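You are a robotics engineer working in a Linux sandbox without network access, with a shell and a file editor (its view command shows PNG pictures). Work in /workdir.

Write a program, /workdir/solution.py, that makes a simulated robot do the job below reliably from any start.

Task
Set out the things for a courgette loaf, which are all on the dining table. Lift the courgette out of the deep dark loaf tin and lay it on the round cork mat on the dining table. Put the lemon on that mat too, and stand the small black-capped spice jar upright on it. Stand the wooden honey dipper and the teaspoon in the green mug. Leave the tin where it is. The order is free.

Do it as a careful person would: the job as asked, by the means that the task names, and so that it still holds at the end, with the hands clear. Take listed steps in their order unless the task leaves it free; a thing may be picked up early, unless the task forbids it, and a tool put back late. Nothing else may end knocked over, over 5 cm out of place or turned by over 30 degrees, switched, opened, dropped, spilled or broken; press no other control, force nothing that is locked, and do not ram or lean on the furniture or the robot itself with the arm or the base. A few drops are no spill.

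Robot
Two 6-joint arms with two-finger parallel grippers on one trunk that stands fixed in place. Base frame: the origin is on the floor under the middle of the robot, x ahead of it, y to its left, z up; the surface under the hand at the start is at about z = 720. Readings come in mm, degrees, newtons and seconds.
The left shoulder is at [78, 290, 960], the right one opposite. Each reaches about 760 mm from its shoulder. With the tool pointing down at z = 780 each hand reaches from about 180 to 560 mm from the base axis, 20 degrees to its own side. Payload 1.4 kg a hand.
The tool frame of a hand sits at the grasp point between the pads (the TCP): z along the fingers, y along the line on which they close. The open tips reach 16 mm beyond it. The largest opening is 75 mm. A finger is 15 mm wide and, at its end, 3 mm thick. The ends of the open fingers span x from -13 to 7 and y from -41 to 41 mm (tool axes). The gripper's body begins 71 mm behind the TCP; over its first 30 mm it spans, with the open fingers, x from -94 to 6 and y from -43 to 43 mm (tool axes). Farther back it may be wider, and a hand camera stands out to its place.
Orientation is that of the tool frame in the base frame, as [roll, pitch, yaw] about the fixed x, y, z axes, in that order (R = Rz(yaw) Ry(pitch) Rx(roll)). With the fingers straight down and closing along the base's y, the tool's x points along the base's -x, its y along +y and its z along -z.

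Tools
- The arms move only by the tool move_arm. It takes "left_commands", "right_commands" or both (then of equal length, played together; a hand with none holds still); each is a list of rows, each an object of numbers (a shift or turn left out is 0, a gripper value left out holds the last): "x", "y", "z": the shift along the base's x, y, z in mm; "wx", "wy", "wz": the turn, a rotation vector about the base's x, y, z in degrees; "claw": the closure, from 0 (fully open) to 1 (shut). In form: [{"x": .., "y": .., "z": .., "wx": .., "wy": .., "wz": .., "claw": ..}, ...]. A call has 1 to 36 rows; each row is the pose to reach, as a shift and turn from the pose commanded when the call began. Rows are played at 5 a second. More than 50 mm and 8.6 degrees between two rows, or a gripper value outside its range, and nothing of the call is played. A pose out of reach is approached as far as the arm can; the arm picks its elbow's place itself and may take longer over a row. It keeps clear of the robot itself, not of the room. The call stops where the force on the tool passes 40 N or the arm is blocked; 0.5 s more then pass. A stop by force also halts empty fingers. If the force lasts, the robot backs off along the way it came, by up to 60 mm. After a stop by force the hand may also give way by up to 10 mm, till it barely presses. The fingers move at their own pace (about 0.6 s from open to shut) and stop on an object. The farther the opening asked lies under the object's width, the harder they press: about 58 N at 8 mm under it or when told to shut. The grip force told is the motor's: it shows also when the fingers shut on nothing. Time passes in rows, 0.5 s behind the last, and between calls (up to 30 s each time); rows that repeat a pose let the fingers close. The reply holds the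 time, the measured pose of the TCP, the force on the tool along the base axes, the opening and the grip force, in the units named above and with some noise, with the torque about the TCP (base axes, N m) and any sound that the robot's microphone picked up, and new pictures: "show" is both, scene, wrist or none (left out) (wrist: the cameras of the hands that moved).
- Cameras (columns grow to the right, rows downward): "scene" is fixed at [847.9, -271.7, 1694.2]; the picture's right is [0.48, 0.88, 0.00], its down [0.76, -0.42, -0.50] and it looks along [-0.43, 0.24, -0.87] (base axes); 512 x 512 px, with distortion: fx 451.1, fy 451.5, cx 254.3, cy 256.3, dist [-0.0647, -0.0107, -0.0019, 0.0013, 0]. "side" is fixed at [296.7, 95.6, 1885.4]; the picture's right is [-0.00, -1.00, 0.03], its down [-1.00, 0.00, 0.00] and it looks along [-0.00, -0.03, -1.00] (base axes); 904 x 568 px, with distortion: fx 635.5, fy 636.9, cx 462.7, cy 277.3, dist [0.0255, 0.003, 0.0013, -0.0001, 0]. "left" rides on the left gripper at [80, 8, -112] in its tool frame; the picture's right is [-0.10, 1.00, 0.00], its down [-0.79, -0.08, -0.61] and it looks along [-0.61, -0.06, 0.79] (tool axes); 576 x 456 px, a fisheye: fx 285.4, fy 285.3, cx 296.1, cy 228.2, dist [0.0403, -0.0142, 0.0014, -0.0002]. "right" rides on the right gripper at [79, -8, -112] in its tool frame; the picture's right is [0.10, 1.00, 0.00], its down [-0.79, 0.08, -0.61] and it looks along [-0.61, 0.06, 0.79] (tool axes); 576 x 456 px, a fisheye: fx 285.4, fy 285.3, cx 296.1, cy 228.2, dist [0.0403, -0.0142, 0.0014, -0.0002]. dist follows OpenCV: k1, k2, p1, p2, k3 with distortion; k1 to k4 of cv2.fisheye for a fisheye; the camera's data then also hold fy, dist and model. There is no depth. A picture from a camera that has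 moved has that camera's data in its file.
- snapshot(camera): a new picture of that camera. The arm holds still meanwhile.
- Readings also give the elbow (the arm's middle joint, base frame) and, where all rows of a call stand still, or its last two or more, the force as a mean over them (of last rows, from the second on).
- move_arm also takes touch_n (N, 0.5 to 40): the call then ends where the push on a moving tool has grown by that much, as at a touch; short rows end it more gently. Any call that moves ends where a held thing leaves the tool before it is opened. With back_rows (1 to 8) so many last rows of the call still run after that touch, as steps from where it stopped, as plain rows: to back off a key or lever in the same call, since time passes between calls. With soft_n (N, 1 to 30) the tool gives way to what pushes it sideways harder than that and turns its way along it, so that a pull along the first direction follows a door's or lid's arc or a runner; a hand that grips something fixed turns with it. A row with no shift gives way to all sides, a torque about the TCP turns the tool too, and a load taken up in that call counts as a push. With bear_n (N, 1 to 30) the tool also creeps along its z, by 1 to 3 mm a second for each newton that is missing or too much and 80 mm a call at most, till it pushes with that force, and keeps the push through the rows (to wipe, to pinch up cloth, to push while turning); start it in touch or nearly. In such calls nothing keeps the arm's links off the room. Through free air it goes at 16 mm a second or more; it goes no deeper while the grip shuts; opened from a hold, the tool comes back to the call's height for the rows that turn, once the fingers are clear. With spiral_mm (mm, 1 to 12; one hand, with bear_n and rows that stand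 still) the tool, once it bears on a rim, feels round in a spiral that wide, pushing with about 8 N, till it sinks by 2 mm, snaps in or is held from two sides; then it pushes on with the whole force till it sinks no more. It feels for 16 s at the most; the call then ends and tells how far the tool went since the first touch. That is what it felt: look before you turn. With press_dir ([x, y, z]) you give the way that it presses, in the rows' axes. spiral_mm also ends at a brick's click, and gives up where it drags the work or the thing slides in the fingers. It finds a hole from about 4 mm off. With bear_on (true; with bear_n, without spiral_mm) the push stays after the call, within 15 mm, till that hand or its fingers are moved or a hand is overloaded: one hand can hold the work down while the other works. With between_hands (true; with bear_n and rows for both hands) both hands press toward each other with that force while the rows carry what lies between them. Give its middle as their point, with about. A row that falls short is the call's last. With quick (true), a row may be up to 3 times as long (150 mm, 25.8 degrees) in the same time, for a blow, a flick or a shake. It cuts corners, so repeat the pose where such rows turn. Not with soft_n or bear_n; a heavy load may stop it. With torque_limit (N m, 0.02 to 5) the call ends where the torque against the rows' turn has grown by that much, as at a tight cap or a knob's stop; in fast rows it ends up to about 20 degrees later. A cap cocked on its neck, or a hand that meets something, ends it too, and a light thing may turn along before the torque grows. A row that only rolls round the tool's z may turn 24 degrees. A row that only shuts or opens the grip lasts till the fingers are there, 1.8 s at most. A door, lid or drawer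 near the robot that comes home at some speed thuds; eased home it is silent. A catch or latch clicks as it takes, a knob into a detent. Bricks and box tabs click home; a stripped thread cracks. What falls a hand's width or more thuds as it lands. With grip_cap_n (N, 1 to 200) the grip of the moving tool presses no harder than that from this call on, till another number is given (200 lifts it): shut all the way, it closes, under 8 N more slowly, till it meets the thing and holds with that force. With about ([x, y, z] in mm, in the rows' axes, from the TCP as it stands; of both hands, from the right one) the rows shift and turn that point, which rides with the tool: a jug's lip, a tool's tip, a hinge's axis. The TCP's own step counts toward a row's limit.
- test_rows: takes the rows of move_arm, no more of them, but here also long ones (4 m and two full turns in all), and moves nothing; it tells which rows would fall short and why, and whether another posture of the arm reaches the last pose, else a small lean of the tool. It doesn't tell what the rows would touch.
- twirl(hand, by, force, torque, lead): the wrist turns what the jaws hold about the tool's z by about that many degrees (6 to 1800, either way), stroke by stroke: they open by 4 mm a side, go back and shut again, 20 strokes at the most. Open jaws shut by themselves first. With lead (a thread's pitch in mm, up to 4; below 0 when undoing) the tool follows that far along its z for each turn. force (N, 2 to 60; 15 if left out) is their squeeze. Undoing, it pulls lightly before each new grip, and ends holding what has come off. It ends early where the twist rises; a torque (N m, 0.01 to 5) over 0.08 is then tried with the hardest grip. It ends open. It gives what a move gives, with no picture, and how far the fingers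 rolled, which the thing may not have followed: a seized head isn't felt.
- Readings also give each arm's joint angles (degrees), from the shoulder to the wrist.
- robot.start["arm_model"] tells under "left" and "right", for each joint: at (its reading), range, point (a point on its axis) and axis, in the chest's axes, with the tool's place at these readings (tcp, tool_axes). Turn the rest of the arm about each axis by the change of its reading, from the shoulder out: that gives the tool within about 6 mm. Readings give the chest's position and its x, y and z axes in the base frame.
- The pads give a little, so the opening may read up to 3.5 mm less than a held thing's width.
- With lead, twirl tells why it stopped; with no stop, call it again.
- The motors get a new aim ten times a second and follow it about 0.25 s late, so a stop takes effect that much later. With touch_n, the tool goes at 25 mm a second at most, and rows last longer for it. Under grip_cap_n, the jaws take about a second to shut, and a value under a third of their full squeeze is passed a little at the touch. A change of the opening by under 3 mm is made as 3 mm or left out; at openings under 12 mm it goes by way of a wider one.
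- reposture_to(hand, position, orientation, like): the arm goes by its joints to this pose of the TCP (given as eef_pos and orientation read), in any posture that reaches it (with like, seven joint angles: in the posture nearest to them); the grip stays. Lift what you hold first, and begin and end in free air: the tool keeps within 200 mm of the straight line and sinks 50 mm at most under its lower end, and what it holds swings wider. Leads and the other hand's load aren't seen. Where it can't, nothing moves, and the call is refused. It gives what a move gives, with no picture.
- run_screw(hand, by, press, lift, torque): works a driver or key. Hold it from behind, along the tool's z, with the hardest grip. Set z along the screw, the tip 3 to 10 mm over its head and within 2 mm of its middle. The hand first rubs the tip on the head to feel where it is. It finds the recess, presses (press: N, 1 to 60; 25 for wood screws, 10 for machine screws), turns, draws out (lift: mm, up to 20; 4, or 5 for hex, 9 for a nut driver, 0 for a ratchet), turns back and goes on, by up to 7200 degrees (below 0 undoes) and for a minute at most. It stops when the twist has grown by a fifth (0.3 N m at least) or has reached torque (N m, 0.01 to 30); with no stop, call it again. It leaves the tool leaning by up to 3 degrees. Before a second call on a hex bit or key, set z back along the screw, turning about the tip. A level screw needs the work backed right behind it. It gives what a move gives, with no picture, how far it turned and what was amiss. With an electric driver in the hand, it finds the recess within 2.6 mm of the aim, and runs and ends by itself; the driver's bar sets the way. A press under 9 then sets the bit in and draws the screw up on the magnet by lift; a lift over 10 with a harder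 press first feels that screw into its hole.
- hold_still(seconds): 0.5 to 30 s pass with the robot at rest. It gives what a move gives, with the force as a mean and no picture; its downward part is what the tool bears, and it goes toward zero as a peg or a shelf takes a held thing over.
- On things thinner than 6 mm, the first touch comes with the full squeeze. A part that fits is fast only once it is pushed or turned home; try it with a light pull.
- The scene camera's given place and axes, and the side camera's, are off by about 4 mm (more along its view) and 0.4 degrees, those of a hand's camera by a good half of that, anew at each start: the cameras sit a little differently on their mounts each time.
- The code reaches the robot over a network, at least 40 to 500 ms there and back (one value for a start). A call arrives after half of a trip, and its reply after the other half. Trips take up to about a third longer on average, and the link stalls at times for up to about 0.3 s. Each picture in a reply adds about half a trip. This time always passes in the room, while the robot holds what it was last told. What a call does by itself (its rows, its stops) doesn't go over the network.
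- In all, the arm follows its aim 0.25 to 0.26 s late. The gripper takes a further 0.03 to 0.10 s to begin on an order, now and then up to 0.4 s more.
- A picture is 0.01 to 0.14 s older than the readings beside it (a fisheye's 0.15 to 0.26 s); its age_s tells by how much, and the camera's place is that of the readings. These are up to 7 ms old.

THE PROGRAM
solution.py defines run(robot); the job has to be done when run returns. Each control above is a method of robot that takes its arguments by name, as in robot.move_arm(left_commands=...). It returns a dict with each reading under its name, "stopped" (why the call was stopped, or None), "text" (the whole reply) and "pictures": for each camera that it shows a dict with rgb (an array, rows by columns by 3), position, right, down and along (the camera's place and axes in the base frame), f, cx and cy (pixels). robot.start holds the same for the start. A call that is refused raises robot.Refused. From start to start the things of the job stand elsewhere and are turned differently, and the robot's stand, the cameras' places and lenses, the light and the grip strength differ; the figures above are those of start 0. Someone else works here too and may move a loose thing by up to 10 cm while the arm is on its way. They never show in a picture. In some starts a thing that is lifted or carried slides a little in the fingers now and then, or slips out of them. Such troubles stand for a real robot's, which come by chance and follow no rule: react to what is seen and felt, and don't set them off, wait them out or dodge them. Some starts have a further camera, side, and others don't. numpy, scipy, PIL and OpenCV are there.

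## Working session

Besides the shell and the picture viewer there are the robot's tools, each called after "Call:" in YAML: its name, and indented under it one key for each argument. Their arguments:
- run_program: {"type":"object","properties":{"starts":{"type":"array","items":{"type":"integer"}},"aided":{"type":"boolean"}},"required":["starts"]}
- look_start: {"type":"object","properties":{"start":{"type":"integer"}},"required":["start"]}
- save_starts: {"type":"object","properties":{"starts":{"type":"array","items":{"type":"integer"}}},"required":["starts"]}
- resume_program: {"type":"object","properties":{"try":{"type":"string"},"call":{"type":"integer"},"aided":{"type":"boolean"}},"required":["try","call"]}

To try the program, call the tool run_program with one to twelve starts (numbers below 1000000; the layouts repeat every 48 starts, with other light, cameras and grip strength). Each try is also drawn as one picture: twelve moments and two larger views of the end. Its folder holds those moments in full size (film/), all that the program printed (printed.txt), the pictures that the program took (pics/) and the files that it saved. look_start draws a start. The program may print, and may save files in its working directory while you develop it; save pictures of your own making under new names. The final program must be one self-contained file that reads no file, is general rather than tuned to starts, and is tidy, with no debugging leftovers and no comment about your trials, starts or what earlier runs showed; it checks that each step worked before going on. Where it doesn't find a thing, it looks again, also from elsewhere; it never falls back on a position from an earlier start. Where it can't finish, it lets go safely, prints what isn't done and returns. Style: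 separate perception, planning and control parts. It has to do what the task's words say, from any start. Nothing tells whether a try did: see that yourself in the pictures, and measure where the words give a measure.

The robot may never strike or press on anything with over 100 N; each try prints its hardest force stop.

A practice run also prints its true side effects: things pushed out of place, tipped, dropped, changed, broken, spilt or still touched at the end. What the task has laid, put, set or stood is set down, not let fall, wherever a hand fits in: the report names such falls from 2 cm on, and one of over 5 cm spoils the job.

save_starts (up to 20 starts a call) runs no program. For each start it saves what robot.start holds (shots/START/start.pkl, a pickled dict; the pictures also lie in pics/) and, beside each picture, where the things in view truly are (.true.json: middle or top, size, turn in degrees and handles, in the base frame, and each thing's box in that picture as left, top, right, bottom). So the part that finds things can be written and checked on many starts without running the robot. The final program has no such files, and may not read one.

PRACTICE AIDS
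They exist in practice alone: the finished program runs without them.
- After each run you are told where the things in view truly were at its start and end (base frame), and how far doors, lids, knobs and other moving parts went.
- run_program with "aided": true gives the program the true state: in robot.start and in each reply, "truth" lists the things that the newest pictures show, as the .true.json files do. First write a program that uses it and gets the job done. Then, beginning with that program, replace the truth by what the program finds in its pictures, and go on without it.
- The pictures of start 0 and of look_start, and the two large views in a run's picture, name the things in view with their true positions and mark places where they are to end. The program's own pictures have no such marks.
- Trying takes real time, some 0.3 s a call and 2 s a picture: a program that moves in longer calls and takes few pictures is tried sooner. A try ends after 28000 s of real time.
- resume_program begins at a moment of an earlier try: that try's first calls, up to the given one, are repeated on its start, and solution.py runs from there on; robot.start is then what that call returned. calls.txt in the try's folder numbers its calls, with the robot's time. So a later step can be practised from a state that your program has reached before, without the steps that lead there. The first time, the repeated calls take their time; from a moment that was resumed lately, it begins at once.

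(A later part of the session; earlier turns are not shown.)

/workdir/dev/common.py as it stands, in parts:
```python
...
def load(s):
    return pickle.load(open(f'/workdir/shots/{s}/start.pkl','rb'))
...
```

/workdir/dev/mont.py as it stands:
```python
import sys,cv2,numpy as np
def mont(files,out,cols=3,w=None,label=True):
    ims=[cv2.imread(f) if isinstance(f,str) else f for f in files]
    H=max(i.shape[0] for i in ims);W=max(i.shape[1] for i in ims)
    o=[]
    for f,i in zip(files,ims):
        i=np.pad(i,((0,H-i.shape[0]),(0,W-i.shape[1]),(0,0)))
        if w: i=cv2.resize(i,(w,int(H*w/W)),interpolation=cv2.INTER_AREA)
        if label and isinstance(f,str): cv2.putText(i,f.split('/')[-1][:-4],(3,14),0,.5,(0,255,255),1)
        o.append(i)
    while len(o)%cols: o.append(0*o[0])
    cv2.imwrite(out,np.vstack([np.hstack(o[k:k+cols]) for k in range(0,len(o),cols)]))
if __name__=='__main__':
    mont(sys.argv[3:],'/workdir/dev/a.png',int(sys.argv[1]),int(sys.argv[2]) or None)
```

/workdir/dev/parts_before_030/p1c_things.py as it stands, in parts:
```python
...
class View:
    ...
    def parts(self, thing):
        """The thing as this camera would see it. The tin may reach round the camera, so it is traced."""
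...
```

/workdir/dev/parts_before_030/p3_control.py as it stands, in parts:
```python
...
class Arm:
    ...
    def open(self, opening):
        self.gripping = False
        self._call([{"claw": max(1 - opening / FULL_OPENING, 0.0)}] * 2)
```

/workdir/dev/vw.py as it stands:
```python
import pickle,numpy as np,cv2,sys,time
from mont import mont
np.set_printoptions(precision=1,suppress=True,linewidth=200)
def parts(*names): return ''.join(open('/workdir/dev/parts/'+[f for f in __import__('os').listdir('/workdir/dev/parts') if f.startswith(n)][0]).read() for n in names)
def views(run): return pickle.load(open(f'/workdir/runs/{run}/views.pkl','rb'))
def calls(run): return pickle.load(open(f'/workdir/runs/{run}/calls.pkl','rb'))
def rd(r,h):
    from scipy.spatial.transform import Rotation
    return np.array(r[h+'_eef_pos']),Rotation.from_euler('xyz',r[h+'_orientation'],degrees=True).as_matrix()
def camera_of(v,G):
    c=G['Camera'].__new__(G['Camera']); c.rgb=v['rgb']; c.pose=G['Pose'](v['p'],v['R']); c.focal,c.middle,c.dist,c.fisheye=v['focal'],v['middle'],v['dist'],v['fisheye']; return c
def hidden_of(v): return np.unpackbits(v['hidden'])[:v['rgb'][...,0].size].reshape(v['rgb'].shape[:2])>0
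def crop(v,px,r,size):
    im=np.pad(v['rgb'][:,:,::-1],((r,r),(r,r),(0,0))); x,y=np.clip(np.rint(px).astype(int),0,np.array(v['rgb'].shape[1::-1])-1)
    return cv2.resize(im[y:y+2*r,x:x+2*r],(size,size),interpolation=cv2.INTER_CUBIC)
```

```bash
cd /workdir/dev; sed -n 300,560p parts/p1c_things.py; cat parts/z_log.py
```

```text
        head, handle = ((tool * frames).place(np.outer(np.arange(*along), X)) for along in ((38, 63, 6), (-68, 30, 7)))
        if self._at(self.known, head[doubt.argmin()]).mean() < 0.6:
            return load
        seen = (self._at(self._contrast(tool.p, 6), head).mean(-1)
                + 0.7 * self._at(self._contrast(tool.p, 2), handle).mean(-1))
        return Thing.at(load.name, frames[(seen - 0.03 * doubt).argmax()])

    def in_mug(self, name, mug):
        """A utensil as it has come to lean in the mug, or None if nothing new shows there."""
        camera = self.view.camera
        mouth = np.vstack([circle(mug.centre, radius, MUG_RIM, 12)[0] for radius in (8, 18, 28)])
        things = [leaning(name, mug, -25 * heading(towards + aside), towards)
                  for towards, aside in zip(*grid(np.arange(0, 360, 6), np.arange(-50, 51, 25)))]
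        handles = np.array([thing.centre + np.outer(np.arange(-68, 20, 4), thing.axis) for thing in things])
        at_rim = camera.on_plane(camera.project(handles), MUG_RIM)
        through_mouth = length((at_rim - mug.centre)[..., :2]) < MUG_INNER_RADIUS
        weights = np.where(handles[..., 2] > MUG_RIM, 1, 0.5 * through_mouth)
        slant = length(np.cross([thing.axis for thing in things], unit(mug.centre - camera.pose.p)))
        lines = slant ** 0.7 * dot(weights, self._at(cv2.dilate(self._contrast(mug.centre, 2), disc(2)), handles))
        if self._at(self.known, mouth).mean() < 0.8 or self._at(self.change, mouth).mean() + 0.04 * lines.max() < 0.07:
            return None
        return things[lines.argmax()]


def guesses(name, views, known, table):
    """Poses at rest in which the thing's shape fits the views best, as seen from above."""
    cell, reach = 2.5, 56
    x, y = np.meshgrid(*[np.arange(middle - table[2], min(middle + table[2], 1000), cell) for middle in table[:2]])
    found = []
    for rest in {"jar": (standing, lying), "mug": (standing,), "orange": (standing,)}.get(name, (lying,)):
        model = rest(name, (0, 0), 0.0)
        points = np.stack([x, y, np.full_like(x, model.centre[2] + 36 * (name == "jar") * model.axis[2])], -1)
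        seen, likely = np.zeros((2,) + x.shape, np.float32)
        for view, mask in zip(views, known):
            pixels = view.camera.project(points).astype(np.float32)
            steepness = unit(view.camera.pose.p - points)[..., 2]
            weight = (sample(mask, pixels) > 0.99) * ramp(steepness, 0.25, 0.6) * np.minimum(view.sharpness(points), 1)
            colours = cv2.remap(log_colours(view.camera.rgb, 0.8), pixels, None, cv2.INTER_LINEAR,
                                borderMode=cv2.BORDER_REPLICATE)
            seen += weight
            likely += weight * evidence(name, colours - view.white, weight > 0, 1 / cell)
        for direction in np.arange(0.0, 1 if model.upright else 180 if name in ("tin", "lemon") else 360, 15):
            parts = paint(rest(name, (0, 0), direction), lambda p: p[:, :2] / cell + reach, (2 * reach + 1,) * 2)
            inside = (parts > 0) & (parts != PLAIN)
            if (likely > 0.3 * seen).sum() < 0.15 * inside.sum():
                break
            around = grown(inside, 4) & ~grown(parts > 0, 1)
            response = 0
            for sign, region in ((1, inside), (-1, around)):
                sums = [cv2.filter2D(image, -1, region / region.sum(), borderType=cv2.BORDER_CONSTANT)
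                        for image in (likely, seen)]
                response = response + sign * sums[0] / (sums[1] + 0.15)
            for _ in range(3):
                row, column = np.unravel_index(response.argmax(), response.shape)
                found.append((response[row, column], rest(name, (x[row, column], y[row, column]), direction)))
                cv2.circle(response, (int(column), int(row)), 20, 0.0, -1)
    kept, least = [], max([0.12] + [0.5 * response for response, _ in found])
    for response, thing in sorted(found, key=lambda guess: -guess[0]):
        alike = [other for other in kept if length(other.centre - thing.centre) < 18 + 0.15 * thing.size
                 and angle_between(other.across, thing.across) < 40]
        if response > least and not alike:
            kept.append(thing)
    return kept[:12]


class Scene:
    """Where the things are. Those that weren't found where they should be are
    doubted; those that haven't been seen since they were let go are unseen.
    A utensil that has left the hand near the mug is awaited there."""

    def __init__(self, calibration):
        self.calibration = calibration
        self.things = {}
        self.covariances = {}
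        self.doubted = set(WEIGHTS)
        self.unseen = set()
        self.held = self.awaited = None
        self.looks = 0
        self.whites = {}
        self.backdrop = Backdrop()

    def edge_room(self, xy):
        return self.calibration.edge_room(xy)

    def mat_room(self, thing, frames):
        """How far the whole of a thing would be inside the mat's rim in each frame."""
        along, radii = thing.balls()
        offsets = frames.place(np.outer(along, X)) - self.things["mat"].centre
        return MAT_RADIUS - (length(offsets[..., :2]) + radii).max(-1)

    def in_tin(self, thing):
        tin = self.things.get("tin")
        return (tin is not None and thing.name != "tin"
                and (np.abs((thing.centre - tin.centre) @ tin.frame().R)[:2] < TIN_RIM[:2] - 10).all())

    def in_mug(self, thing):
        return thing.name in UTENSILS and thing.axis[2] < -0.5 and thing.lowest() < MUG_RIM - 20

    def support(self, thing):
        if self.in_tin(thing):
            return TIN_BOTTOM
        return MAT_Z if length((thing.centre - self.things["mat"].centre)[:2]) < MAT_RADIUS else TABLE_Z

    def settled(self, thing):
        return thing if thing.name == "tin" else thing.resting(self.support(thing))

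    def is_sure(self, name):
        return name not in self.doubted | self.unseen | {self.held}

    def is_done(self, name):
        if not self.is_sure(name):
            return False
        thing = self.things[name]
        if name in UTENSILS:
            return self.in_mug(thing)
        return self.mat_room(thing, thing.frame()) > 15 and (name != "jar" or thing.upright)

    def take(self, name):
        self.held, self.awaited = name, None
        self.backdrop.forget(self.things.pop(name), self.things.get("mug"))
        self.doubted |= self.unseen
        self.unseen.clear()

    def release(self, thing):
        """Notes where a thing that has left the hand should come to rest."""
        if self.in_mug(thing) and length((thing.head - self.things["mug"].centre)[:2]) < MUG_INNER_RADIUS + 4:
            towards = azimuth(-thing.axis)
            thing = leaning(thing.name, self.things["mug"], -25 * heading(towards), towards)
            self.doubted.add(thing.name)
        else:
            rest = standing if thing.axis[2] > 0.85 and thing.name == "jar" else lying
            thing = self.settled(rest(thing.name, thing.centre, azimuth(thing.axis)))
        self.things[thing.name], self.covariances[thing.name] = thing, 12.0 ** 2 * np.eye(3)
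        self.unseen.add(thing.name)
        self.held = None
        if thing.name in UTENSILS and length((thing.centre - self.things["mug"].centre)[:2]) < 120:
            self.awaited = thing.name

    def update(self, views, load=None):
        """Follows the things in new views, and searches these for things that aren't where they were."""
        self.looks += 1
        self.things["mat"] = standing("mat", self.calibration.part("mat"))
        for view in views:
            covered = sum(view.parts(thing) for thing in [*self.things.values(), load] if thing and thing.name != "mat")
            marble = view.marble & (covered == 0)
            if marble.sum() > 6000 or view.name not in self.whites:
                self.whites[view.name] = bare_marble(view.camera.rgb, marble)[1]
            view.white = self.whites[view.name]
        for name in WEIGHTS:
            if name != self.held and not (name in UTENSILS and self.is_done(name)):
                self._update(name, views, load)
        for view in views:
            if view.name == "scene":
                self._watch_mug(view, load)

    def _watch_mug(self, view, load):
        """Looks in the mug for the awaited utensil, if that isn't seen on the table."""
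        mug, name = self.things.get("mug"), self.awaited if self.awaited in self.unseen else None
        self.backdrop.update(view, mug if name else load)
        thing = name in self.doubted and self.is_sure("mug") and self.backdrop.in_mug(name, mug)
        if thing:
            self._note(thing, self.covariances[name])

    def _update(self, name, views, load):
        """Fits a thing where it was; if that place is in plain view and it isn't there, searches for it."""
        starts = HANDLE_TURNS if name == "mug" else NO_CHANGE
        match = None if name in self.doubted else self._match(self.things[name], views, load, starts=starts)
        if match and match.quality > STILL_THERE and match.shares.max() > 0.4:
            if match.quality > FOUND:
                self._accept(match)
            return
        if match and max(sight.share(self.things[name]) for sight in match.sights) > 0.65:
            self.doubted.add(name)
        if name in self.doubted or name == "mug":
            self._search(name, views, load)

    def _search(self, name, views, load):
        """Looks for a thing all over the table. An awaited utensil counts as there only at a second sight."""
        known = [self._known(view, name, load) for view in views]
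        things = [self.settled(thing) for thing in guesses(name, views, known, self.calibration.part("table"))]
        if name in self.things and not self.in_mug(self.things[name]):
            things.append(self.things[name])
        matches = [self._match(thing, views, load, starts=SWERVES, steps=(5.0,))
                   for thing in things if self._has_room(thing, 25)]
        best = max((match for match in matches if match and self._has_room(match.thing, 8)),
                   key=lambda match: match.merit, default=None)
        starts = HANDLE_TURNS if name == "mug" else SCATTER
        best = best and self._match(self.settled(best.thing), views, load, starts=starts)
        if best and best.quality > FOUND and best.shares.max() > 0.6:
            unconfirmed = self.unseen & {name} & {self.awaited}
            self.covariances.pop(name, None)
            self._accept(best)
            self.unseen |= unconfirmed

    def _has_room(self, thing, tolerance):
        """Whether a thing could be there: on the table, and not inside another, though under the tin's rim."""
        if thing.name == "tin":
            return True
        along, radii = thing.balls()
        centres = thing.centre + np.outer(along, thing.axis)
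        others = [other for name, other in self.things.items()
                  if name not in (thing.name, "mat", *self.doubted) and not self.in_mug(other)]
        gaps = [(other.distance(centres) - radii).min() + TIN_OVERHANG * (other.name == "tin") for other in others]
        return min(gaps + [self.edge_room(thing.centre[:2]) - 25]) > -tolerance

    def _known(self, view, name, load, thing=None):
        """The pixels that tell about a thing: those where nothing else stands before it or looks like it."""
        known = view.free if thing and name in ("courgette", "lemon", "orange", "jar") else view.table
        if name in ("jar", "spoon", "tin"):
            known = known & ~view.mat_rim
        if name in self.things and self.in_mug(self.things[name]):
            known = known & ~view.over_mug(self.things["mug"])
        for other in [*self.things.values(), load]:
            if not other or other.name in (name, "mat") or other.name in self.doubted:
                continue
            nearer = thing and view.sharpness(other.centre) > view.sharpness(thing.centre)
            holds = thing and other.name == "tin" and self.in_tin(thing)
            misleads = other.name in LOOKALIKES.get(name, ()) or name == "jar" and not thing
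            if other is load or nearer and name != "tin" or holds or misleads:
                parts = view.parts(other)
                margin = (7 if other is load else 3) * view.sharpness(other.centre)
                known = known & ~grown((parts > 0) & ((parts != HOLLOW) | (not holds)), int(min(margin, 12)) + 1)
        return known

    def _match(self, thing, views, load, **options):
        """The best match near a pose, or None if no view shows enough of the thing."""
        views = [view for view in views if view.tells_about(thing)]
        sights = [Sight(view, thing, self._known(view, thing.name, load, thing)) for view in views]
        sights = sorted([s for s in sights if s.share(thing) > 0.25], key=lambda s: -s.weight * s.share(thing))[:4]
        return fit(sights, thing, **options) if sights else None

    def _accept(self, match):
        """Blends a match with what was known. A slanting view tells little about the distance."""
        thing, name = match.thing, match.thing.name
        information = 1e-3 * np.eye(3)
        for sight, share in zip(match.sights, match.shares):
            ray = thing.centre - sight.camera.pose.p
            aside, steepness = unit(np.cross(Z, ray + 1e-6 * X)), unit(ray)[2]
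            ahead = np.cross(aside, Z)
            weights = np.outer(aside, aside) + steepness ** 4 * np.outer(ahead, ahead) + steepness ** 2 * np.outer(Z, Z)
            information += weights * share ** 3 / (1.5 ** 2 + (0.003 * length(ray)) ** 2)
        before, covariance = self.things.get(name), np.linalg.inv(information)
        if name in self.covariances:
            swing = (azimuth(thing.across) - azimuth(before.across) + 180) % 360 - 180
            change = np.append((thing.centre - before.centre)[:2], np.radians(swing) * thing.size / 1.5)
            own_axes = np.array([np.cross(before.across, Z), before.across, Z])
            prior = self.covariances[name] + 1.5 ** 2 * np.eye(3)
            if change @ np.linalg.solve(prior + covariance, change) < 4 ** 2:
                gain = prior @ np.linalg.inv(prior + covariance)
                thing, covariance = slid(before, own_axes @ gain @ change), prior - gain @ prior
        if name == "mug" and before:
            for other in filter(self.in_mug, list(self.things.values())):
                self.things[other.name] = replace(other, centre=other.centre + thing.centre - before.centre)
        self._note(self.settled(thing), covariance)

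    def _note(self, thing, covariance):
        self.things[thing.name], self.covariances[thing.name] = thing, covariance
        self.doubted.discard(thing.name)
        self.unseen.discard(thing.name)


import pickle, time, functools, traceback
np.set_printoptions(precision=1, suppress=True, linewidth=200)
_plain_run, _plain_view, _LOG = run, Job.view, []
_TRUTH, _CALLS, _START, _LINES, _JOB, _NEW = [None, 0], [], [None], [], [None], {}
_NAMES = {'courgette': 'courgette', 'round place mat': 'mat', 'lemon': 'lemon', 'jar of cinnamon': 'jar', 'honey dipper': 'dipper',
          'stoneware mug': 'mug', 'teaspoon': 'spoon', 'loaf tin': 'tin', 'orange': 'orange'}


def _log(*words, loud=False):
    line = f'c{_TRUTH[1]} v{len(_LOG) - 1} ' + ' '.join(str(round(w, 1) if isinstance(w, float) else w) for w in words)
    _LINES.append(line)
    if loud:
        print(line[:160])


def _logged_view(self, name):
    _JOB[0] = self
    view, checked = _plain_view(self, name)
    camera = view.camera
    _LOG.append(dict(name=name, rgb=camera.rgb, p=camera.pose.p, R=camera.pose.R, focal=camera.focal, middle=camera.middle, dist=camera.dist,
                     fisheye=camera.fisheye, hidden=np.packbits(view.hidden), truth=_TRUTH[0], look=self.scene.looks, call=_TRUTH[1],
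                     mat=self.calibration.part('mat').copy(), table=self.calibration.part('table').copy(), registered=_NEW.pop('registered', None),
                     things={n: dict(vars(t)) for n, t in self.scene.things.items()}, doubted=set(self.scene.doubted), unseen=set(self.scene.unseen),
                     arms={s: dict(q=a.joints, base=self.calibration.part((s, 'base')).copy(), opening=a.opening,
                                   load=a.load and dict(vars(a.load))) for s, a in self.arms.items()}))
    _NEW.update({_NAMES[t['name']]: (len(_LOG), t) for t in _TRUTH[0] or []})
    return view, checked


Job.view = _logged_view


def _after(cls, name, report):
    plain = getattr(cls, name)

    @functools.wraps(plain)
    def hooked(self, *a, **k):
        result = plain(self, *a, **k)
        report(self, result, *a, **k)
        return result
    setattr(cls, name, hooked)


def _true(name):
    """The newest truth in the calibration's frame."""
    if name in _NEW and _NEW[name][0] >= len(_LOG) - 1:
        t = _NEW[name][1]
        mat = [t for t in _START[0]['truth'] if 'mat' in t['name']][0]['centre'][:2]
        return t, np.array(t['centre']) + np.append(_JOB[0].calibration.part('mat') - mat, 0)
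    return None, None


def _load_report(job, _, arm):
    t, centre = _true(arm.load.name)
    th = arm.load.moved(arm.tool)
    _log('  load', arm.load.name, arm.load.centre, arm.load.axis * 100, 'width', arm.opening, 'z', th.lowest(), th.highest(),
         *(('| off', (centre - th.centre) @ arm.tool.R, 'yaw', t['yaw'], float(azimuth(th.axis)), 'tilt', t['tilt'],
            float(np.degrees(np.arcsin(th.axis[2]))), t['foot_top_z']) if t else ()))


def _things_report(job, _, *names):
    words = []
    for name, th in job.scene.things.items():
        t, centre = _true(name)
        if t and name != 'mat':
            off = centre - th.centre - (19.5 * heading(t['yaw']) if name == 'mug' else 0)
            yaw = 0 if name in ('jar', 'orange') else float(t['yaw'] - azimuth(th.across if name == 'mug' else th.axis) + 180) % 360 - 180
            if name in ('tin', 'lemon'):
                yaw = (yaw + 90) % 180 - 90
            if name in ('lemon',):
                off = off + 3.5 * heading(t['yaw'])
            if job.scene.in_mug(th):
                words += [name + '(mug)', off, round(yaw)] if length(off) > 10 else []
            elif length(off) > 4 or abs(yaw) > 5:
                words += [name, off, round(yaw)]
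    _log('  look', *names, *(('doubted', sorted(job.scene.doubted)) if job.scene.doubted else ()), *(('unseen', sorted(job.scene.unseen)) if job.scene.unseen else ()), *words)


_after(Calibration, 'register', lambda c, ok, *a: _NEW.update(registered=ok) or ok or _log('  no registration'))
_after(Arm, 'settle', lambda arm, _, goal, *a: _log('  miss', goal.p - arm.tool.p))
_after(Arm, 'land', lambda arm, ok, goal: _log('  landed', ok, arm.tool.p - goal.p, arm.reply[arm.side + '_contact_force']))
_after(Arm, 'grip', lambda arm, *a, **k: _log('  gripped', arm.opening, arm.reply[arm.side + '_finger_force']))
_after(Job, 'visit', lambda job, _, arm, target, *a, **k: _log('  visit', arm.side, target))
_after(Job, 'survey', _things_report)
_after(Job, 'stand_in_mug', lambda job, _, arm, spot: _log('  stood', arm.load.moved(arm.tool).centre - spot.frame.p, arm.reply[arm.side + '_contact_force']))
_after(Planner, 'pick_and_place', lambda p, r, thing, g, s: _log(thing.name, p.linkage.side, 'grasps', len(g), 'spots', len(s), 'cost', float(r[2]),
       *(() if r[0] is None else ('hold', r[0].hold.p, 'axis', r[0].hold.R[0] * 100, 'open', float(r[0].opening)))))
_after(Planner, 'drag', lambda p, d, thing: _log(thing.name, p.linkage.side, 'drag', *(('none',) if d is None else (float(d.cost), d.hold.p, d.hold.R[0] * 100, d.lift))))
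_after(Planner, 'place', lambda p, r, load, q, s: _log('  place', len(s), *(('none',) if r is None else (r.frame.p, r.frame.R[:, 0] * 100))))
_after(Job, 'check_load', _load_report)
def _seat_report(b, new, load, tool):
    t, centre = _true(load.name)
    _log('  in hand', 'unchanged' if new is load else '', 'head moved', new.ends()[1] - load.ends()[1], *(('err', (centre - load.moved(tool).centre) @ tool.R, '->', (centre - new.moved(tool).centre) @ tool.R) if t else ()))
_after(Backdrop, 'in_hand', _seat_report)
_after(Backdrop, 'in_mug', lambda b, th, name, mug: _log('  in mug', name, th and th.axis * 100, *((_true(name)[1] - th.centre,) if th and _true(name)[0] else ())))
_after(Job, 'look', _things_report)
def _standoff_report(p, shift, tool, openings, load=None):
    def gap(t):
        g = min(p.hand_gap(p.joints(t), opening) for opening in openings)
        return float(g if load is None else min(g, p.load_gap(load, t * load.frame(), floor=False)))
    if gap(tool) < TIGHT:
        _log('  standoff', 'in' if len(openings) == 1 else 'loaded' if load else 'empty', shift, gap(tool), gap(tool.shifted(shift)))
_after(Planner, 'standoff', _standoff_report)
_after(Planner, 'path', lambda p, path, start, goal, openings, load=None: path is not None and _log('  path least gap', float(p.hand_gap(path, openings[1]).min())))
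_after(Job, 'travel', lambda job, _, arm, goal, *a: _log('  arrived', arm.tool.p - arm.linkage.tool(goal).p))
Setback.__init__ = lambda self, why: (Exception.__init__(self, why), _log('SETBACK', why))[0]


class _Spy:
    def __init__(self, robot):
        self._robot = robot

    def __getattr__(self, key):
        value = getattr(self._robot, key)
        if key not in ('snapshot', 'move_arm', 'hold_still'):
            return value

        def call(**arguments):
            reply = value(**arguments)
            _TRUTH[1] += 1
            _CALLS.append((key, arguments, {k: ({c: {a: b for a, b in p.items() if a != 'rgb'} for c, p in v.items()} if k == 'pictures' and v else v) for k, v in reply.items()}))
            if key == 'snapshot':
                _TRUTH[0] = reply.get('truth')
            for line in reply.get('text', '').splitlines():
                if key != 'snapshot' and not line.startswith(('left', 'right', 'time_s', 'chest', 'truth')):
                    _log('  says', line[:300])
            return reply
        return call


def run(robot):
    began = time.process_time()
    _START[0] = robot.start
    try:
        _plain_run(_Spy(robot))
    except Exception:
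        _log(traceback.format_exc())
        print(traceback.format_exc()[-400:])
    finally:
        print('calls', _TRUTH[1], 'views', len(_LOG), 'cpu', round(time.process_time() - began))
        open('log.txt', 'w').write('\n'.join(_LINES) + '\n')
        pickle.dump((robot.start, _CALLS), open('calls.pkl', 'wb'))
        pickle.dump(_LOG, open('views.pkl', 'wb'))
```

```bash
cd /workdir; ls runs | tail -15; cut -c1-220 runs/031_start3024/log.txt | sed -n '95,260p'; cat dev/t91.py; cat dev/t74.py
```

```text
029_start2028
029_start2031
029_start2034
031_start3024
031_start3033
031_start3034
031_start3039
031_start3042
031_start3049
031_start3054
031_start3063
031_start3064
031_start3066
031_start3090
031_start3138
c86 v26   path least gap 40.3
c87 v26   arrived [-4.4 -0.1 -0.8]
c89 v28   look right scene
c89 v28   load lemon [-11.   -0.    3.4] [-96.2   0.  -27.3] width 58.1 z 770.7 828.3
c95 v28   landed None [1.9 3.5 4.8] [0.1, -0.8, -0.7]
c99 v30   look right scene
c99 v30 jar right grasps 500 spots 864 cost 0.2 hold [ 0.5 -0.   8.9] axis [ 46.4   0.  -88.6] open 75.0
c99 v30   path least gap 26.4
c100 v30   arrived [-0.4  4.2  2.4]
c101 v31   look right
c106 v31   miss [ 0.  -0.3 -2.2]
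c107 v32   look right
c109 v32   miss [-0.3 -0.8  1. ]
c110 v33   look right
c111 v33   gripped 43.4 16.7
c112 v33   miss [3.2 1.6 3.2]
c114 v35   look right scene
c114 v35   load jar [-8.4  0.  -4.9] [ 46.4   0.  -88.6] width 43.4 z 761.0 846.5
c114 v35   place 864 [ 509.3 -155.   768.5] [  0.   0. 100.]
c114 v35   path least gap 50.0
c115 v35   says stopped in row 4 (right hand): the held thing left the tool; the commanded pose is now the measured one
c115 v35 SETBACK a move was stopped: stopped in row 4 (right hand): the held thing left the tool; the commanded pose is now the measured one
c117 v35   path least gap 50.0
c118 v35   arrived [-0.4  0.   1.8]
c118 v35   visit right [501.8 -62.6 768.5]
c120 v37   look right scene
c120 v37 jar right grasps 500 spots 840 cost 0.2 hold [-7.2  0.  -5.4] axis [-44.5  -0.  -89.6] open 75.0
c120 v37   path least gap 30.6
c121 v37   arrived [-0.5  0.4  0.4]
c122 v38   look right
c123 v38   miss [-0.8 -1.5 -0.5]
c124 v39   look right
c126 v39   miss [-2.5 -1.  -0.3]
c127 v40   look right
c128 v40   gripped 43.4 15.6
c129 v40   miss [1.6 2.1 5. ]
c131 v42   look right scene
c131 v42   load jar [-7.6  0.  -5.4] [-44.5  -0.  -89.6] width 43.4 z 759.1 844.8
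c131 v42   place 840 [ 509.4 -155.   768.5] [  0.   0. 100.]
c131 v42   path least gap 50.0
c132 v42   arrived [-1.7  0.8  4.3]
c134 v44   look right scene
c134 v44   load jar [-7.6  0.  -5.4] [-44.5  -0.  -89.6] width 43.4 z 775.3 860.7
c141 v44   landed None [1.  2.7 0.4] [-4.1, -1.0, -1.4]
c145 v46   look right scene
c145 v46   standoff empty [ 0.  0. 20.] 18.5 29.2
c146 v46   path least gap -39.4
c147 v46   arrived [0.3 6.1 6.8]
c147 v46 dipper left grasps 500 spots 6912 cost 0.7 hold [-38.6  -0.   10.8] axis [98.2 -0.  19. ] open 36.4
c147 v46   standoff empty [48.5 48.5 13.7] -40.9 28.6
c148 v46   path least gap 29.0
c149 v46   arrived [ 2.1 -0.   0.1]
c150 v47   look left
c152 v47   miss [-0.7 -0.3 -0.1]
c153 v48   look left
c154 v48   miss [1.6 0.8 1.1]
c155 v49   look left
c157 v49   gripped 7.7 26.2
c159 v49   miss [-1.6  0.8 -0.9]
c161 v51   look left scene
c161 v51   load dipper [35.3 -0.  15.5] [98.2 -0.  19. ] width 7.7 z 765.4 789.7
c161 v51   place 6912 [487.8 195.2 793.9] [-14.6  25.3 -95.6]
c161 v51   path least gap 43.3
c162 v51   arrived [-2.4 -1.7 -0.1]
c164 v53   look left scene
c164 v53   load dipper [35.3 -0.  15.5] [98.2 -0.  19. ] width 7.5 z 838.7 973.5
c164 v53   in hand  head moved [-1.8 -3.8  7.4]
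c165 v53   miss [1.5 0.8 1.6]
c168 v55   look left scene
c168 v55   load dipper [34.6 -1.4 18.2] [96.6 -3.5 25.8] width 7.5 z 783.7 920.8
c170 v55   stood [-3.2  2.7 -1.6] [-3.3, 0.0, -0.2]
c172 v55   path least gap 35.2
c173 v55   arrived [-0.4 -1.2 -1.6]
c173 v55   visit left [494.6 189.5 784.8]
c175 v57   in mug dipper [ -8.1  54.1 -83.7]
c175 v57   look left scene
c175 v57 spoon left grasps 0 spots 6912 cost inf
c175 v57   path least gap -39.8
c177 v57   arrived [ 0.8 -2.1  0. ]
c177 v57 spoon right grasps 0 spots 6912 cost inf
c177 v57 spoon left grasps 0 spots 2508 cost inf
c177 v57 spoon right grasps 0 spots 663 cost inf
c177 v57 spoon left drag 2.0 [26.4 -0.5  9.1] [ 99.   -0.  -14.1] [  -0. -250.    0.]
c177 v57   standoff empty [48.5 48.5 13.7] -42.2 27.2
c178 v57   path least gap 24.1
c179 v57   arrived [-0.3 -1.2  0.6]
c180 v58   look left
c182 v58   miss [-0.5 -1.1  0.4]
c183 v59   look left
c184 v59   miss [ 0.3 -0.9  0.6]
c185 v59   no registration
c185 v60   look left
c189 v60   standoff empty [39.2  0.   7.8] -8.5 31.5
c190 v60   path least gap -39.5
c191 v60   arrived [-6.9 -3.4  0.4]
c191 v60   standoff empty [ 48.5 -48.5  13.7] -47.0 23.1
c192 v60   path least gap 20.2
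c193 v60   arrived [-2.4  0.7  3.3]
c193 v60   visit right [ 219.4 -121.9  726.7]
c195 v62   look right scene doubted ['spoon'] unseen ['spoon']
c195 v62   path least gap 40.9
c196 v62   arrived [0.5 1.4 0.7]
c196 v62   visit right [ 219.4 -121.9  726.7]
c198 v64   look right scene
c198 v64   path least gap -39.1
c199 v64   arrived [1.2 2.4 2.2]
c199 v64 spoon left grasps 0 spots 6912 cost inf
c199 v64 spoon right grasps 0 spots 6912 cost inf
c199 v64 spoon left grasps 0 spots 2508 cost inf
c199 v64 spoon right grasps 0 spots 665 cost inf
c199 v64 spoon left drag 2.2 [18.3  0.3  9. ] [-99.8  -0.    6.3] [  26.  -147.7    0. ]
c199 v64   standoff empty [55.5 55.5 15.7] -48.2 30.5
c200 v64   path least gap 23.1
c201 v64   arrived [-0.6 -1.1 11.7]
c202 v65   look left
c203 v65   miss [ 1.4 -0.6 -0.4]
c204 v65   no registration
c204 v66   look left
c205 v66   miss [-0.2 -0.3 -0.2]
c206 v66   no registration
c206 v67   look left
c209 v67   standoff empty [14.1  0.  14.1] 15.7 30.6
c210 v67   path least gap -39.6
c211 v67   arrived [-3.3 -2.2 -1.8]
c211 v67   standoff empty [ 48.5 -48.5  13.7] -42.2 27.7
c212 v67   path least gap 24.2
c213 v67   arrived [-1.4  0.4 -2.1]
c213 v67   visit right [235.2 -70.  726.7]
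c215 v69   look right scene
c215 v69   path least gap -39.3
c216 v69   arrived [-2.3  1.3  0.6]
c216 v69 spoon left grasps 0 spots 6912 cost inf
c216 v69 spoon right grasps 0 spots 6912 cost inf
c216 v69 spoon left grasps 0 spots 2508 cost inf
c216 v69 spoon right grasps 0 spots 664 cost inf
c216 v69 spoon left drag 2.8 [11.3  0.3  9.1] [-99.2  -0.   12.3] [  51.3 -141.     0. ]
c216 v69   standoff empty [48.5 48.5 13.7] -41.7 27.1
c217 v69   path least gap 21.4
c218 v69   arrived [ 2.2 -1.3 12.8]
c219 v70   look left
c219 v70 SETBACK it isn't where it was
c220 v70   path least gap -39.6
c221 v70   arrived [ 1.5 -2.4  2.9]
c221 v70   standoff empty [ 48.5 -48.5  13.7] -42.3 27.4
c222 v70   path least gap 26.6
c223 v70   arrived [-1.4  0.1 -0.5]
c223 v70   visit right [200.3  25.5 726.7]
c225 v72   look right scene
c225 v72   path least gap -39.4
c226 v72   arrived [0.2 1.5 1.4]
c226 v72 spoon left grasps 0 spots 6912 cost inf
c226 v72 spoon right grasps 0 spots 6912 cost inf
c226 v72 spoon left grasps 0 spots 2504 cost inf
c226 v72 spoon right grasps 0 spots 664 cost inf
c226 v72 spoon left drag 2.3 [25.6  0.   9. ] [99.6 -0.  -9.1] [  51.3 -141.     0. ]
c226 v72   standoff in [3.7 0.  9.3] 19.8 28.9
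c226 v72   standoff empty [48.5 48.5 13.7] -42.1 27.4
c227 v72   path least gap 26.4
c228 v72   arrived [-1.   0.5  1.5]
c229 v73   look left
c230 v73   miss [-0.3  1.9 -1.3]
c231 v73   miss [-0.3 -0.7 -1. ]
c232 v74   look left
c233 v74   miss [ 0.5 -1.3 -0.3]
c234 v75   look left
c234 v75 SETBACK there is no room for the hand
from data import *
exec(parts('p0','p1a','p1b','p1c_th','p2'))
V=views('031_start3024')
for i in list(range(57,100)):
    v=V[i]; w=V[i+1]; a=v['arms']['left']; t=Linkage('left',a['base']).tool(a['q']); s=w['things'].get('spoon')
    print(i,v['name'],v['registered'],'tool',t.p,t.R[:,2]*100,'q',a['q'],'| spoon',*((s['centre'][:2],round(float(azimuth(s['axis'])))) if s else ()),'tin',w['things']['tin']['centre'][:2],round(float(azimuth(w['things']['tin']['axis'])),1)) if v['name']=='left' or V[i-1]['name']=='right' else 0
# spoon search at layout 0
from data import *
exec(parts('p0','p1a','p1b','p1c_th'))
cv2.setNumThreads(1)
class Cal:
    v=None
    def part(s,k): return s.v[k]
    def edge_room(s,xy): return s.v['table'][2]-length(xy-s.v['table'][:2])
def rebuild(V,idx,after):
    cal=Cal(); cal.v=V[after]; sc=Scene(cal); vs=[]
    for i in idx:
        v=V[i]; view=View(v['name'],v['cam'],v['hid'],cal); view.white=bare_marble(v['rgb'],view.marble)[1]; vs.append(view)
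    sc.things={k:Thing(**t) for k,t in V[after]['things'].items()}; sc.doubted=set(V[after]['doubted'])
    return sc,vs
if __name__=='__main__':
  ims=[]
  for run,sets in (('016_start0',[(range(7),7),([12,13],14),([18,19],20),([30,31],32),([100,101],100)]),('016_start48',[(range(7),7),([12,13],14),([18,19],20),([30,31],32)])):
    V=labelled(run,globals())
    for idx,after in sets:
        sc,vs=rebuild(V,idx,after); true=V[0]['true']['spoon']
        known=[sc._known(view,'spoon',None) for view in vs]
        gs=guesses('spoon',vs,known,sc.calibration.part('table'))
        near=[g for g in gs if length(g.centre-true.centre)<40]
        m=sc._match(true,vs,None,starts=SCATTER)
        print(run,list(idx),'guesses',len(gs),[(g.centre[:2]-true.centre[:2],round(float(azimuth(g.axis)))) for g in near],*(() if m is None else ('q %.2f'%m.quality,m.shares*100,m.thing.centre-true.centre,'room',sc._has_room(m.thing,8))))
        if m:
            s=m.sights[0]; im=s.camera.rgb[:,:,::-1].copy(); im[~s.known,0]=200; p=paint(m.thing,s.camera.project,im.shape)
            im=cv2.resize(im,(420,420),interpolation=cv2.INTER_NEAREST); cs,_=cv2.findContours(cv2.resize((p>0).astype(np.uint8),(420,420),interpolation=cv2.INTER_NEAREST),0,1); cv2.drawContours(im,cs,-1,(0,255,255),1); ims.append(im)
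  mont(ims,'a.png',5,400)
```

```bash
cd /workdir; grep -H "drag [0-9]" runs/*/log.txt | cut -c1-170 | awk -F/ '{print $2, $3}' | head -80; cat dev/data.py
```

```text
016_start0 log.txt:c313 v130 spoon left drag 2.6 [16.9  0.3  9.1] [-98.6  -0.   16.4] [  -0. -250.    0.]
016_start26 log.txt:c119 v41 spoon left drag 2.8 [31.3  0.5  8.9] [-100.    -0.     0.2] [  -0. -250.    0.]
021_start48 log.txt:c145 v47 spoon left drag 1.9 [25.3 -0.1  9.1] [-99.2  -0.   12.6] [  -0. -250.    0.]
024_start122 log.txt:c133 v49 spoon left drag 1.1 [-61.7   1.1  10.1] [84.8 -0.  52.9] [17.4 98.5  0. ]
026_start144 log.txt:c133 v48 spoon left drag 2.1 [21.2  0.1  9.1] [-98.6  -0.   16.8] [  -0. -250.    0.]
031_start3024 log.txt:c177 v57 spoon left drag 2.0 [26.4 -0.5  9.1] [ 99.   -0.  -14.1] [  -0. -250.    0.]
031_start3024 log.txt:c199 v64 spoon left drag 2.2 [18.3  0.3  9. ] [-99.8  -0.    6.3] [  26.  -147.7    0. ]
031_start3024 log.txt:c216 v69 spoon left drag 2.8 [11.3  0.3  9.1] [-99.2  -0.   12.3] [  51.3 -141.     0. ]
031_start3024 log.txt:c226 v72 spoon left drag 2.3 [25.6  0.   9. ] [99.6 -0.  -9.1] [  51.3 -141.     0. ]
031_start3024 log.txt:c242 v77 spoon left drag 2.6 [31.2  0.5  9.1] [ 99.2  -0.  -12.2] [  51.3 -141.     0. ]
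031_start3024 log.txt:c257 v82 spoon left drag 2.3 [13.4  0.3  9.1] [-99.4  -0.   11. ] [  26.  -147.7    0. ]
031_start3024 log.txt:c270 v86 spoon left drag 1.9 [25.8 -0.   9. ] [99.7 -0.  -7.3] [  51.3 -141.     0. ]
031_start3024 log.txt:c285 v91 spoon left drag 2.3 [25.6 -0.1  9. ] [99.7 -0.  -7.9] [  51.3 -141.     0. ]
031_start3024 log.txt:c300 v96 spoon left drag 2.7 [13.8  0.   9. ] [-99.8  -0.    6.9] [  51.3 -141.     0. ]
031_start3024 log.txt:c315 v100 spoon left drag 2.1 [21.9 -0.6  9.1] [-99.5  -0.   10. ] [  26.  -147.7    0. ]
031_start3024 log.txt:c332 v106 spoon left drag 2.0 [27.4  0.2  9.1] [99.5 -0.  -9.9] [  51.3 -141.     0. ]
031_start3024 log.txt:c349 v111 spoon left drag 1.7 [15.9  0.   9.1] [-98.8  -0.   15.3] [  26.  -147.7    0. ]
031_start3024 log.txt:c362 v115 spoon left drag 2.4 [12.3  0.4  9.1] [-98.7  -0.   16.4] [  26.  -147.7    0. ]
031_start3024 log.txt:c375 v119 spoon left drag 2.3 [16.5 -0.1  8.9] [-100.    -0.    -0.7] [  51.3 -141.     0. ]
031_start3024 log.txt:c394 v125 spoon left drag 2.2 [24.4  0.1  8.9] [100.   -0.   -2.5] [  51.3 -141.     0. ]
"""Labelled views for perception work."""
from vw import *
import glob,os
NAMES={'courgette':'courgette','round place mat':'mat','lemon':'lemon','jar of cinnamon':'jar','honey dipper':'dipper','stoneware mug':'mug','teaspoon':'spoon','loaf tin':'tin','orange':'orange'}
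RUNS=sorted([os.path.basename(d) for d in glob.glob('/workdir/runs/01[01]_*')],key=lambda d:int(d.split('start')[1]))
def labelled(run,G):
    """views with v['true'] = {name: Thing} for things at rest on a level surface, v['other'] = names held or in mug"""
    V=views(run); st,C=calls(run); known={NAMES[t['name']]:t for t in st['truth']}; mat0=np.array(known['mat']['centre'][:2])
    heading,standing,lying=G['heading'],G['standing'],G['lying']
    for v in V:
        known.update({NAMES[t['name']]:t for t in v['truth']}); shift=np.append(v['mat']-mat0,0)
        held=[a['load']['name'] for a in v['arms'].values() if a['load']]; v['true']={}; v['other']={}; v['listed']=[NAMES[t['name']] for t in v['truth']]; v['held']=held
        for n,t in known.items():
            c=np.array(t['centre'])+shift; z=720 if t['foot_top_z'][0]<722 else 724 if n=='courgette' and c[1]>-60 else 726
            if n in held or n in('spoon','dipper') and t['foot_top_z'][1]>770 or c[2]<700: v['other'][n]=(c,t)
            elif n=='mug': v['true'][n]=standing(n,c-19.5*heading(t['yaw']),t['yaw'])
            elif n in('mat','orange') or n=='jar' and t['tilt']<20: v['true'][n]=standing(n,c,0.0,z)
            else: v['true'][n]=lying(n,c,t['yaw'],z)
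        v['true'].setdefault('tin',lying('tin',v['true']['mat'].centre[:2]+[-140,340],-90.))
        v['true'].setdefault('orange',standing('orange',v['true']['tin'].centre[:2]+[330,-60]))
        v['cam']=camera_of(v,G); v['hid']=hidden_of(v)
    return V
```

```bash
cd /workdir/dev; cat > t92.py <<'E'
from data import *
import sys,pickle
exec(parts('p0'))
start,C=pickle.load(open('../runs/031_start3024/calls.pkl','rb'))
for i in list(range(182,190))+list(range(203,210)):
    k,a,r=C[i]
    if k=='move_arm':
        rows=a.get('left_commands')
        print(i+1,len(rows),{x:y for x,y in a.items() if 'commands' not in x},{k:round(v,1) for k,v in rows[-1].items()},r['left_eef_pos'],r['left_contact_force'],r['left_gripper_width'],r['stopped'],r['time_s'])
E
python3 t92.py
```

```text
184 7 {} {'x': -6.8, 'y': -0.6, 'z': -36.1, 'wx': 0.9, 'wy': 0.7, 'wz': -0.3} [221.6, 98.7, 756.3] [-0.5, -0.2, 1.5] 0.0 None 327.5
186 6 {'bear_n': 3, 'press_dir': [0, 0, -1]} {'z': 0.0} [221.0, 99.0, 750.6] [0.0, 2.1, 6.2] 0.0 None 329.6
187 36 {'bear_n': 3, 'press_dir': [0, 0, -1]} {'x': -6.2, 'y': -243.5, 'z': -0.7, 'wx': -0.3, 'wy': 0.0, 'wz': 0.3} [214.0, -112.1, 740.5] [-1.6, 9.9, 6.7] 0.0 None 337.4
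188 3 {'bear_n': 3, 'press_dir': [0, 0, -1]} {'x': 1.1, 'y': -26.7, 'z': -1.6, 'wx': -4.2, 'wy': -0.8, 'wz': -0.4} [214.4, -127.7, 741.2] [-1.1, 10.5, 7.0] 0.0 None 338.6
189 9 {} {'x': 10.4, 'y': 9.2, 'z': 68.5, 'wx': 0.4, 'wy': 0.1, 'wz': 0.3} [222.3, -156.7, 787.9] [-0.6, 0.9, -1.4] 0.0 None 340.9
190 8 {} {'x': 34.4, 'y': 5.6, 'z': -10.8, 'wx': 1.9, 'wy': 1.7, 'wz': -0.4} [257.9, -156.0, 791.8] [-1.8, 4.2, 0.3] 0.0 None 343.2
205 6 {} {'x': -2.7, 'y': -0.2, 'z': -30.2, 'wx': -0.1, 'wy': -0.4, 'wz': 3.6} [216.8, 60.4, 757.5] [1.0, -0.3, 1.0] 0.0 None 387.9
207 6 {'bear_n': 3, 'press_dir': [0, 0, -1]} {'z': 0.0} [216.7, 60.8, 745.1] [0.1, -0.2, 2.8] 0.0 None 390.0
208 26 {'bear_n': 3, 'press_dir': [0, 0, -1]} {'x': 23.2, 'y': -152.3, 'z': 2.3, 'wx': -0.5, 'wy': -0.2, 'wz': 0.1} [233.2, -58.8, 740.0] [-1.4, 7.8, 5.6] 0.0 None 395.8
209 9 {} {'x': 7.3, 'y': 3.4, 'z': 69.2, 'wx': 0.4, 'wy': 0.1, 'wz': 0.1} [244.3, -82.6, 791.1] [1.0, -4.0, -3.6] 0.0 None 398.2
210 4 {} {'x': 14.1, 'y': 2.9, 'z': 8.8, 'wx': 0.7, 'wy': 0.4, 'wz': 0.1} [258.2, -82.4, 805.8] [-1.6, 1.3, -0.2] 0.0 None 399.6
```

```bash
cd /workdir; grep -c "no room" runs/02[2-9]*/log.txt runs/03*/log.txt | grep -v ":0"; grep -l "no room" runs/02[79]*/printed.txt; grep -h SETBACK runs/02[2-9]*/log.txt runs/03*/log.txt | cut -d' ' -f4- | cut -c1-70 | sort | uniq -c | sort -rn; cat dev/t89.py; cat dev/vw.py
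```

```text
runs/022_start102/log.txt:1
runs/024_start122/log.txt:1
runs/026_start144/log.txt:1
runs/026_start147/log.txt:1
runs/031_start3024/log.txt:12
     16 there is no room for the hand
     13 it isn't where it was
      9 it slipped from the fingers
      5 a move was stopped: stopped in row 8 (left hand): the held thing left 
      4 a move was stopped: stopped in row 7 (left hand): the held thing left 
      3 the fingers didn't get it
      3 it has moved too far in the fingers
      1 something is in its way in the mug
      1 something holds the hand back
      1 a move was stopped: stopped in row 9 (right hand): the held thing left
      1 a move was stopped: stopped in row 8 (right hand): the held thing left
      1 a move was stopped: stopped in row 6 (right hand): the held thing left
      1 a move was stopped: stopped in row 6 (left hand): the held thing left 
      1 a move was stopped: stopped in row 5 (left hand): the held thing left 
      1 a move was stopped: stopped in row 4 (right hand): the held thing left
      1 a move was stopped: stopped in row 4 (left hand): the held thing left 
      1 a move was stopped: stopped in row 1 (left hand): the held thing left 
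from data import *
exec(parts('p0','p1a','p1b','p1c_th','p2'))
np.set_printoptions(precision=1,suppress=True,linewidth=220)
cal,things,Q=pickle.load(open('s2034.pkl','rb'))
sc=Scene(cal); sc.things=things; things['dipper']=leaning('dipper',things['mug'],-25*X,0.)
for n,xy in (('courgette',(510,-300)),('lemon',(438,-180))): things[n]=lying(n,xy,0.,726)
things['jar']=standing('jar',(559,-157),0.,726)
q0=Q['left']+cal.joint_error('left',Q['left'])
for seed in range(8):
    sc.looks=seed; P=Planner(cal.linkage('left'),cal.joint_error('left',Q['left']),sc,[],0.); g=P.to_goal(things['spoon']); P.leeway=2
    if g is None: print('no grasp'); continue
    h=g.hover(things['spoon']); t=time.time(); s=P.standoff(h,[g.opening]); t=time.time()-t; path=P.path(q0,P.joints(h.shifted(s)),(75.,g.opening))
    if path is None: print('no path'); continue
    print(seed,h.p,h.R[:,2]*100,g.opening,'standoff',s,t,'hover gap',P.hand_gap(P.joints(h),g.opening)); print('  gap at its own opening',P.hand_gap(path,g.opening)[-12:])
    load=Thing.at('spoon',g.hold.inverse()); sp=things.pop('spoon'); print('  out',g.lift,P.standoff(g.tool.shifted(g.lift),[7.],load)); things['spoon']=sp
import pickle,numpy as np,cv2,sys,time
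from mont import mont
np.set_printoptions(precision=1,suppress=True,linewidth=200)
def parts(*names): return ''.join(open('/workdir/dev/parts/'+[f for f in __import__('os').listdir('/workdir/dev/parts') if f.startswith(n)][0]).read() for n in names)
def views(run): return pickle.load(open(f'/workdir/runs/{run}/views.pkl','rb'))
def calls(run): return pickle.load(open(f'/workdir/runs/{run}/calls.pkl','rb'))
def rd(r,h):
    from scipy.spatial.transform import Rotation
    return np.array(r[h+'_eef_pos']),Rotation.from_euler('xyz',r[h+'_orientation'],degrees=True).as_matrix()
def camera_of(v,G):
    c=G['Camera'].__new__(G['Camera']); c.rgb=v['rgb']; c.pose=G['Pose'](v['p'],v['R']); c.focal,c.middle,c.dist,c.fisheye=v['focal'],v['middle'],v['dist'],v['fisheye']; return c
def hidden_of(v): return np.unpackbits(v['hidden'])[:v['rgb'][...,0].size].reshape(v['rgb'].shape[:2])>0
def crop(v,px,r,size):
    im=np.pad(v['rgb'][:,:,::-1],((r,r),(r,r),(0,0))); x,y=np.clip(np.rint(px).astype(int),0,np.array(v['rgb'].shape[1::-1])-1)
    return cv2.resize(im[y:y+2*r,x:x+2*r],(size,size),interpolation=cv2.INTER_CUBIC)
```

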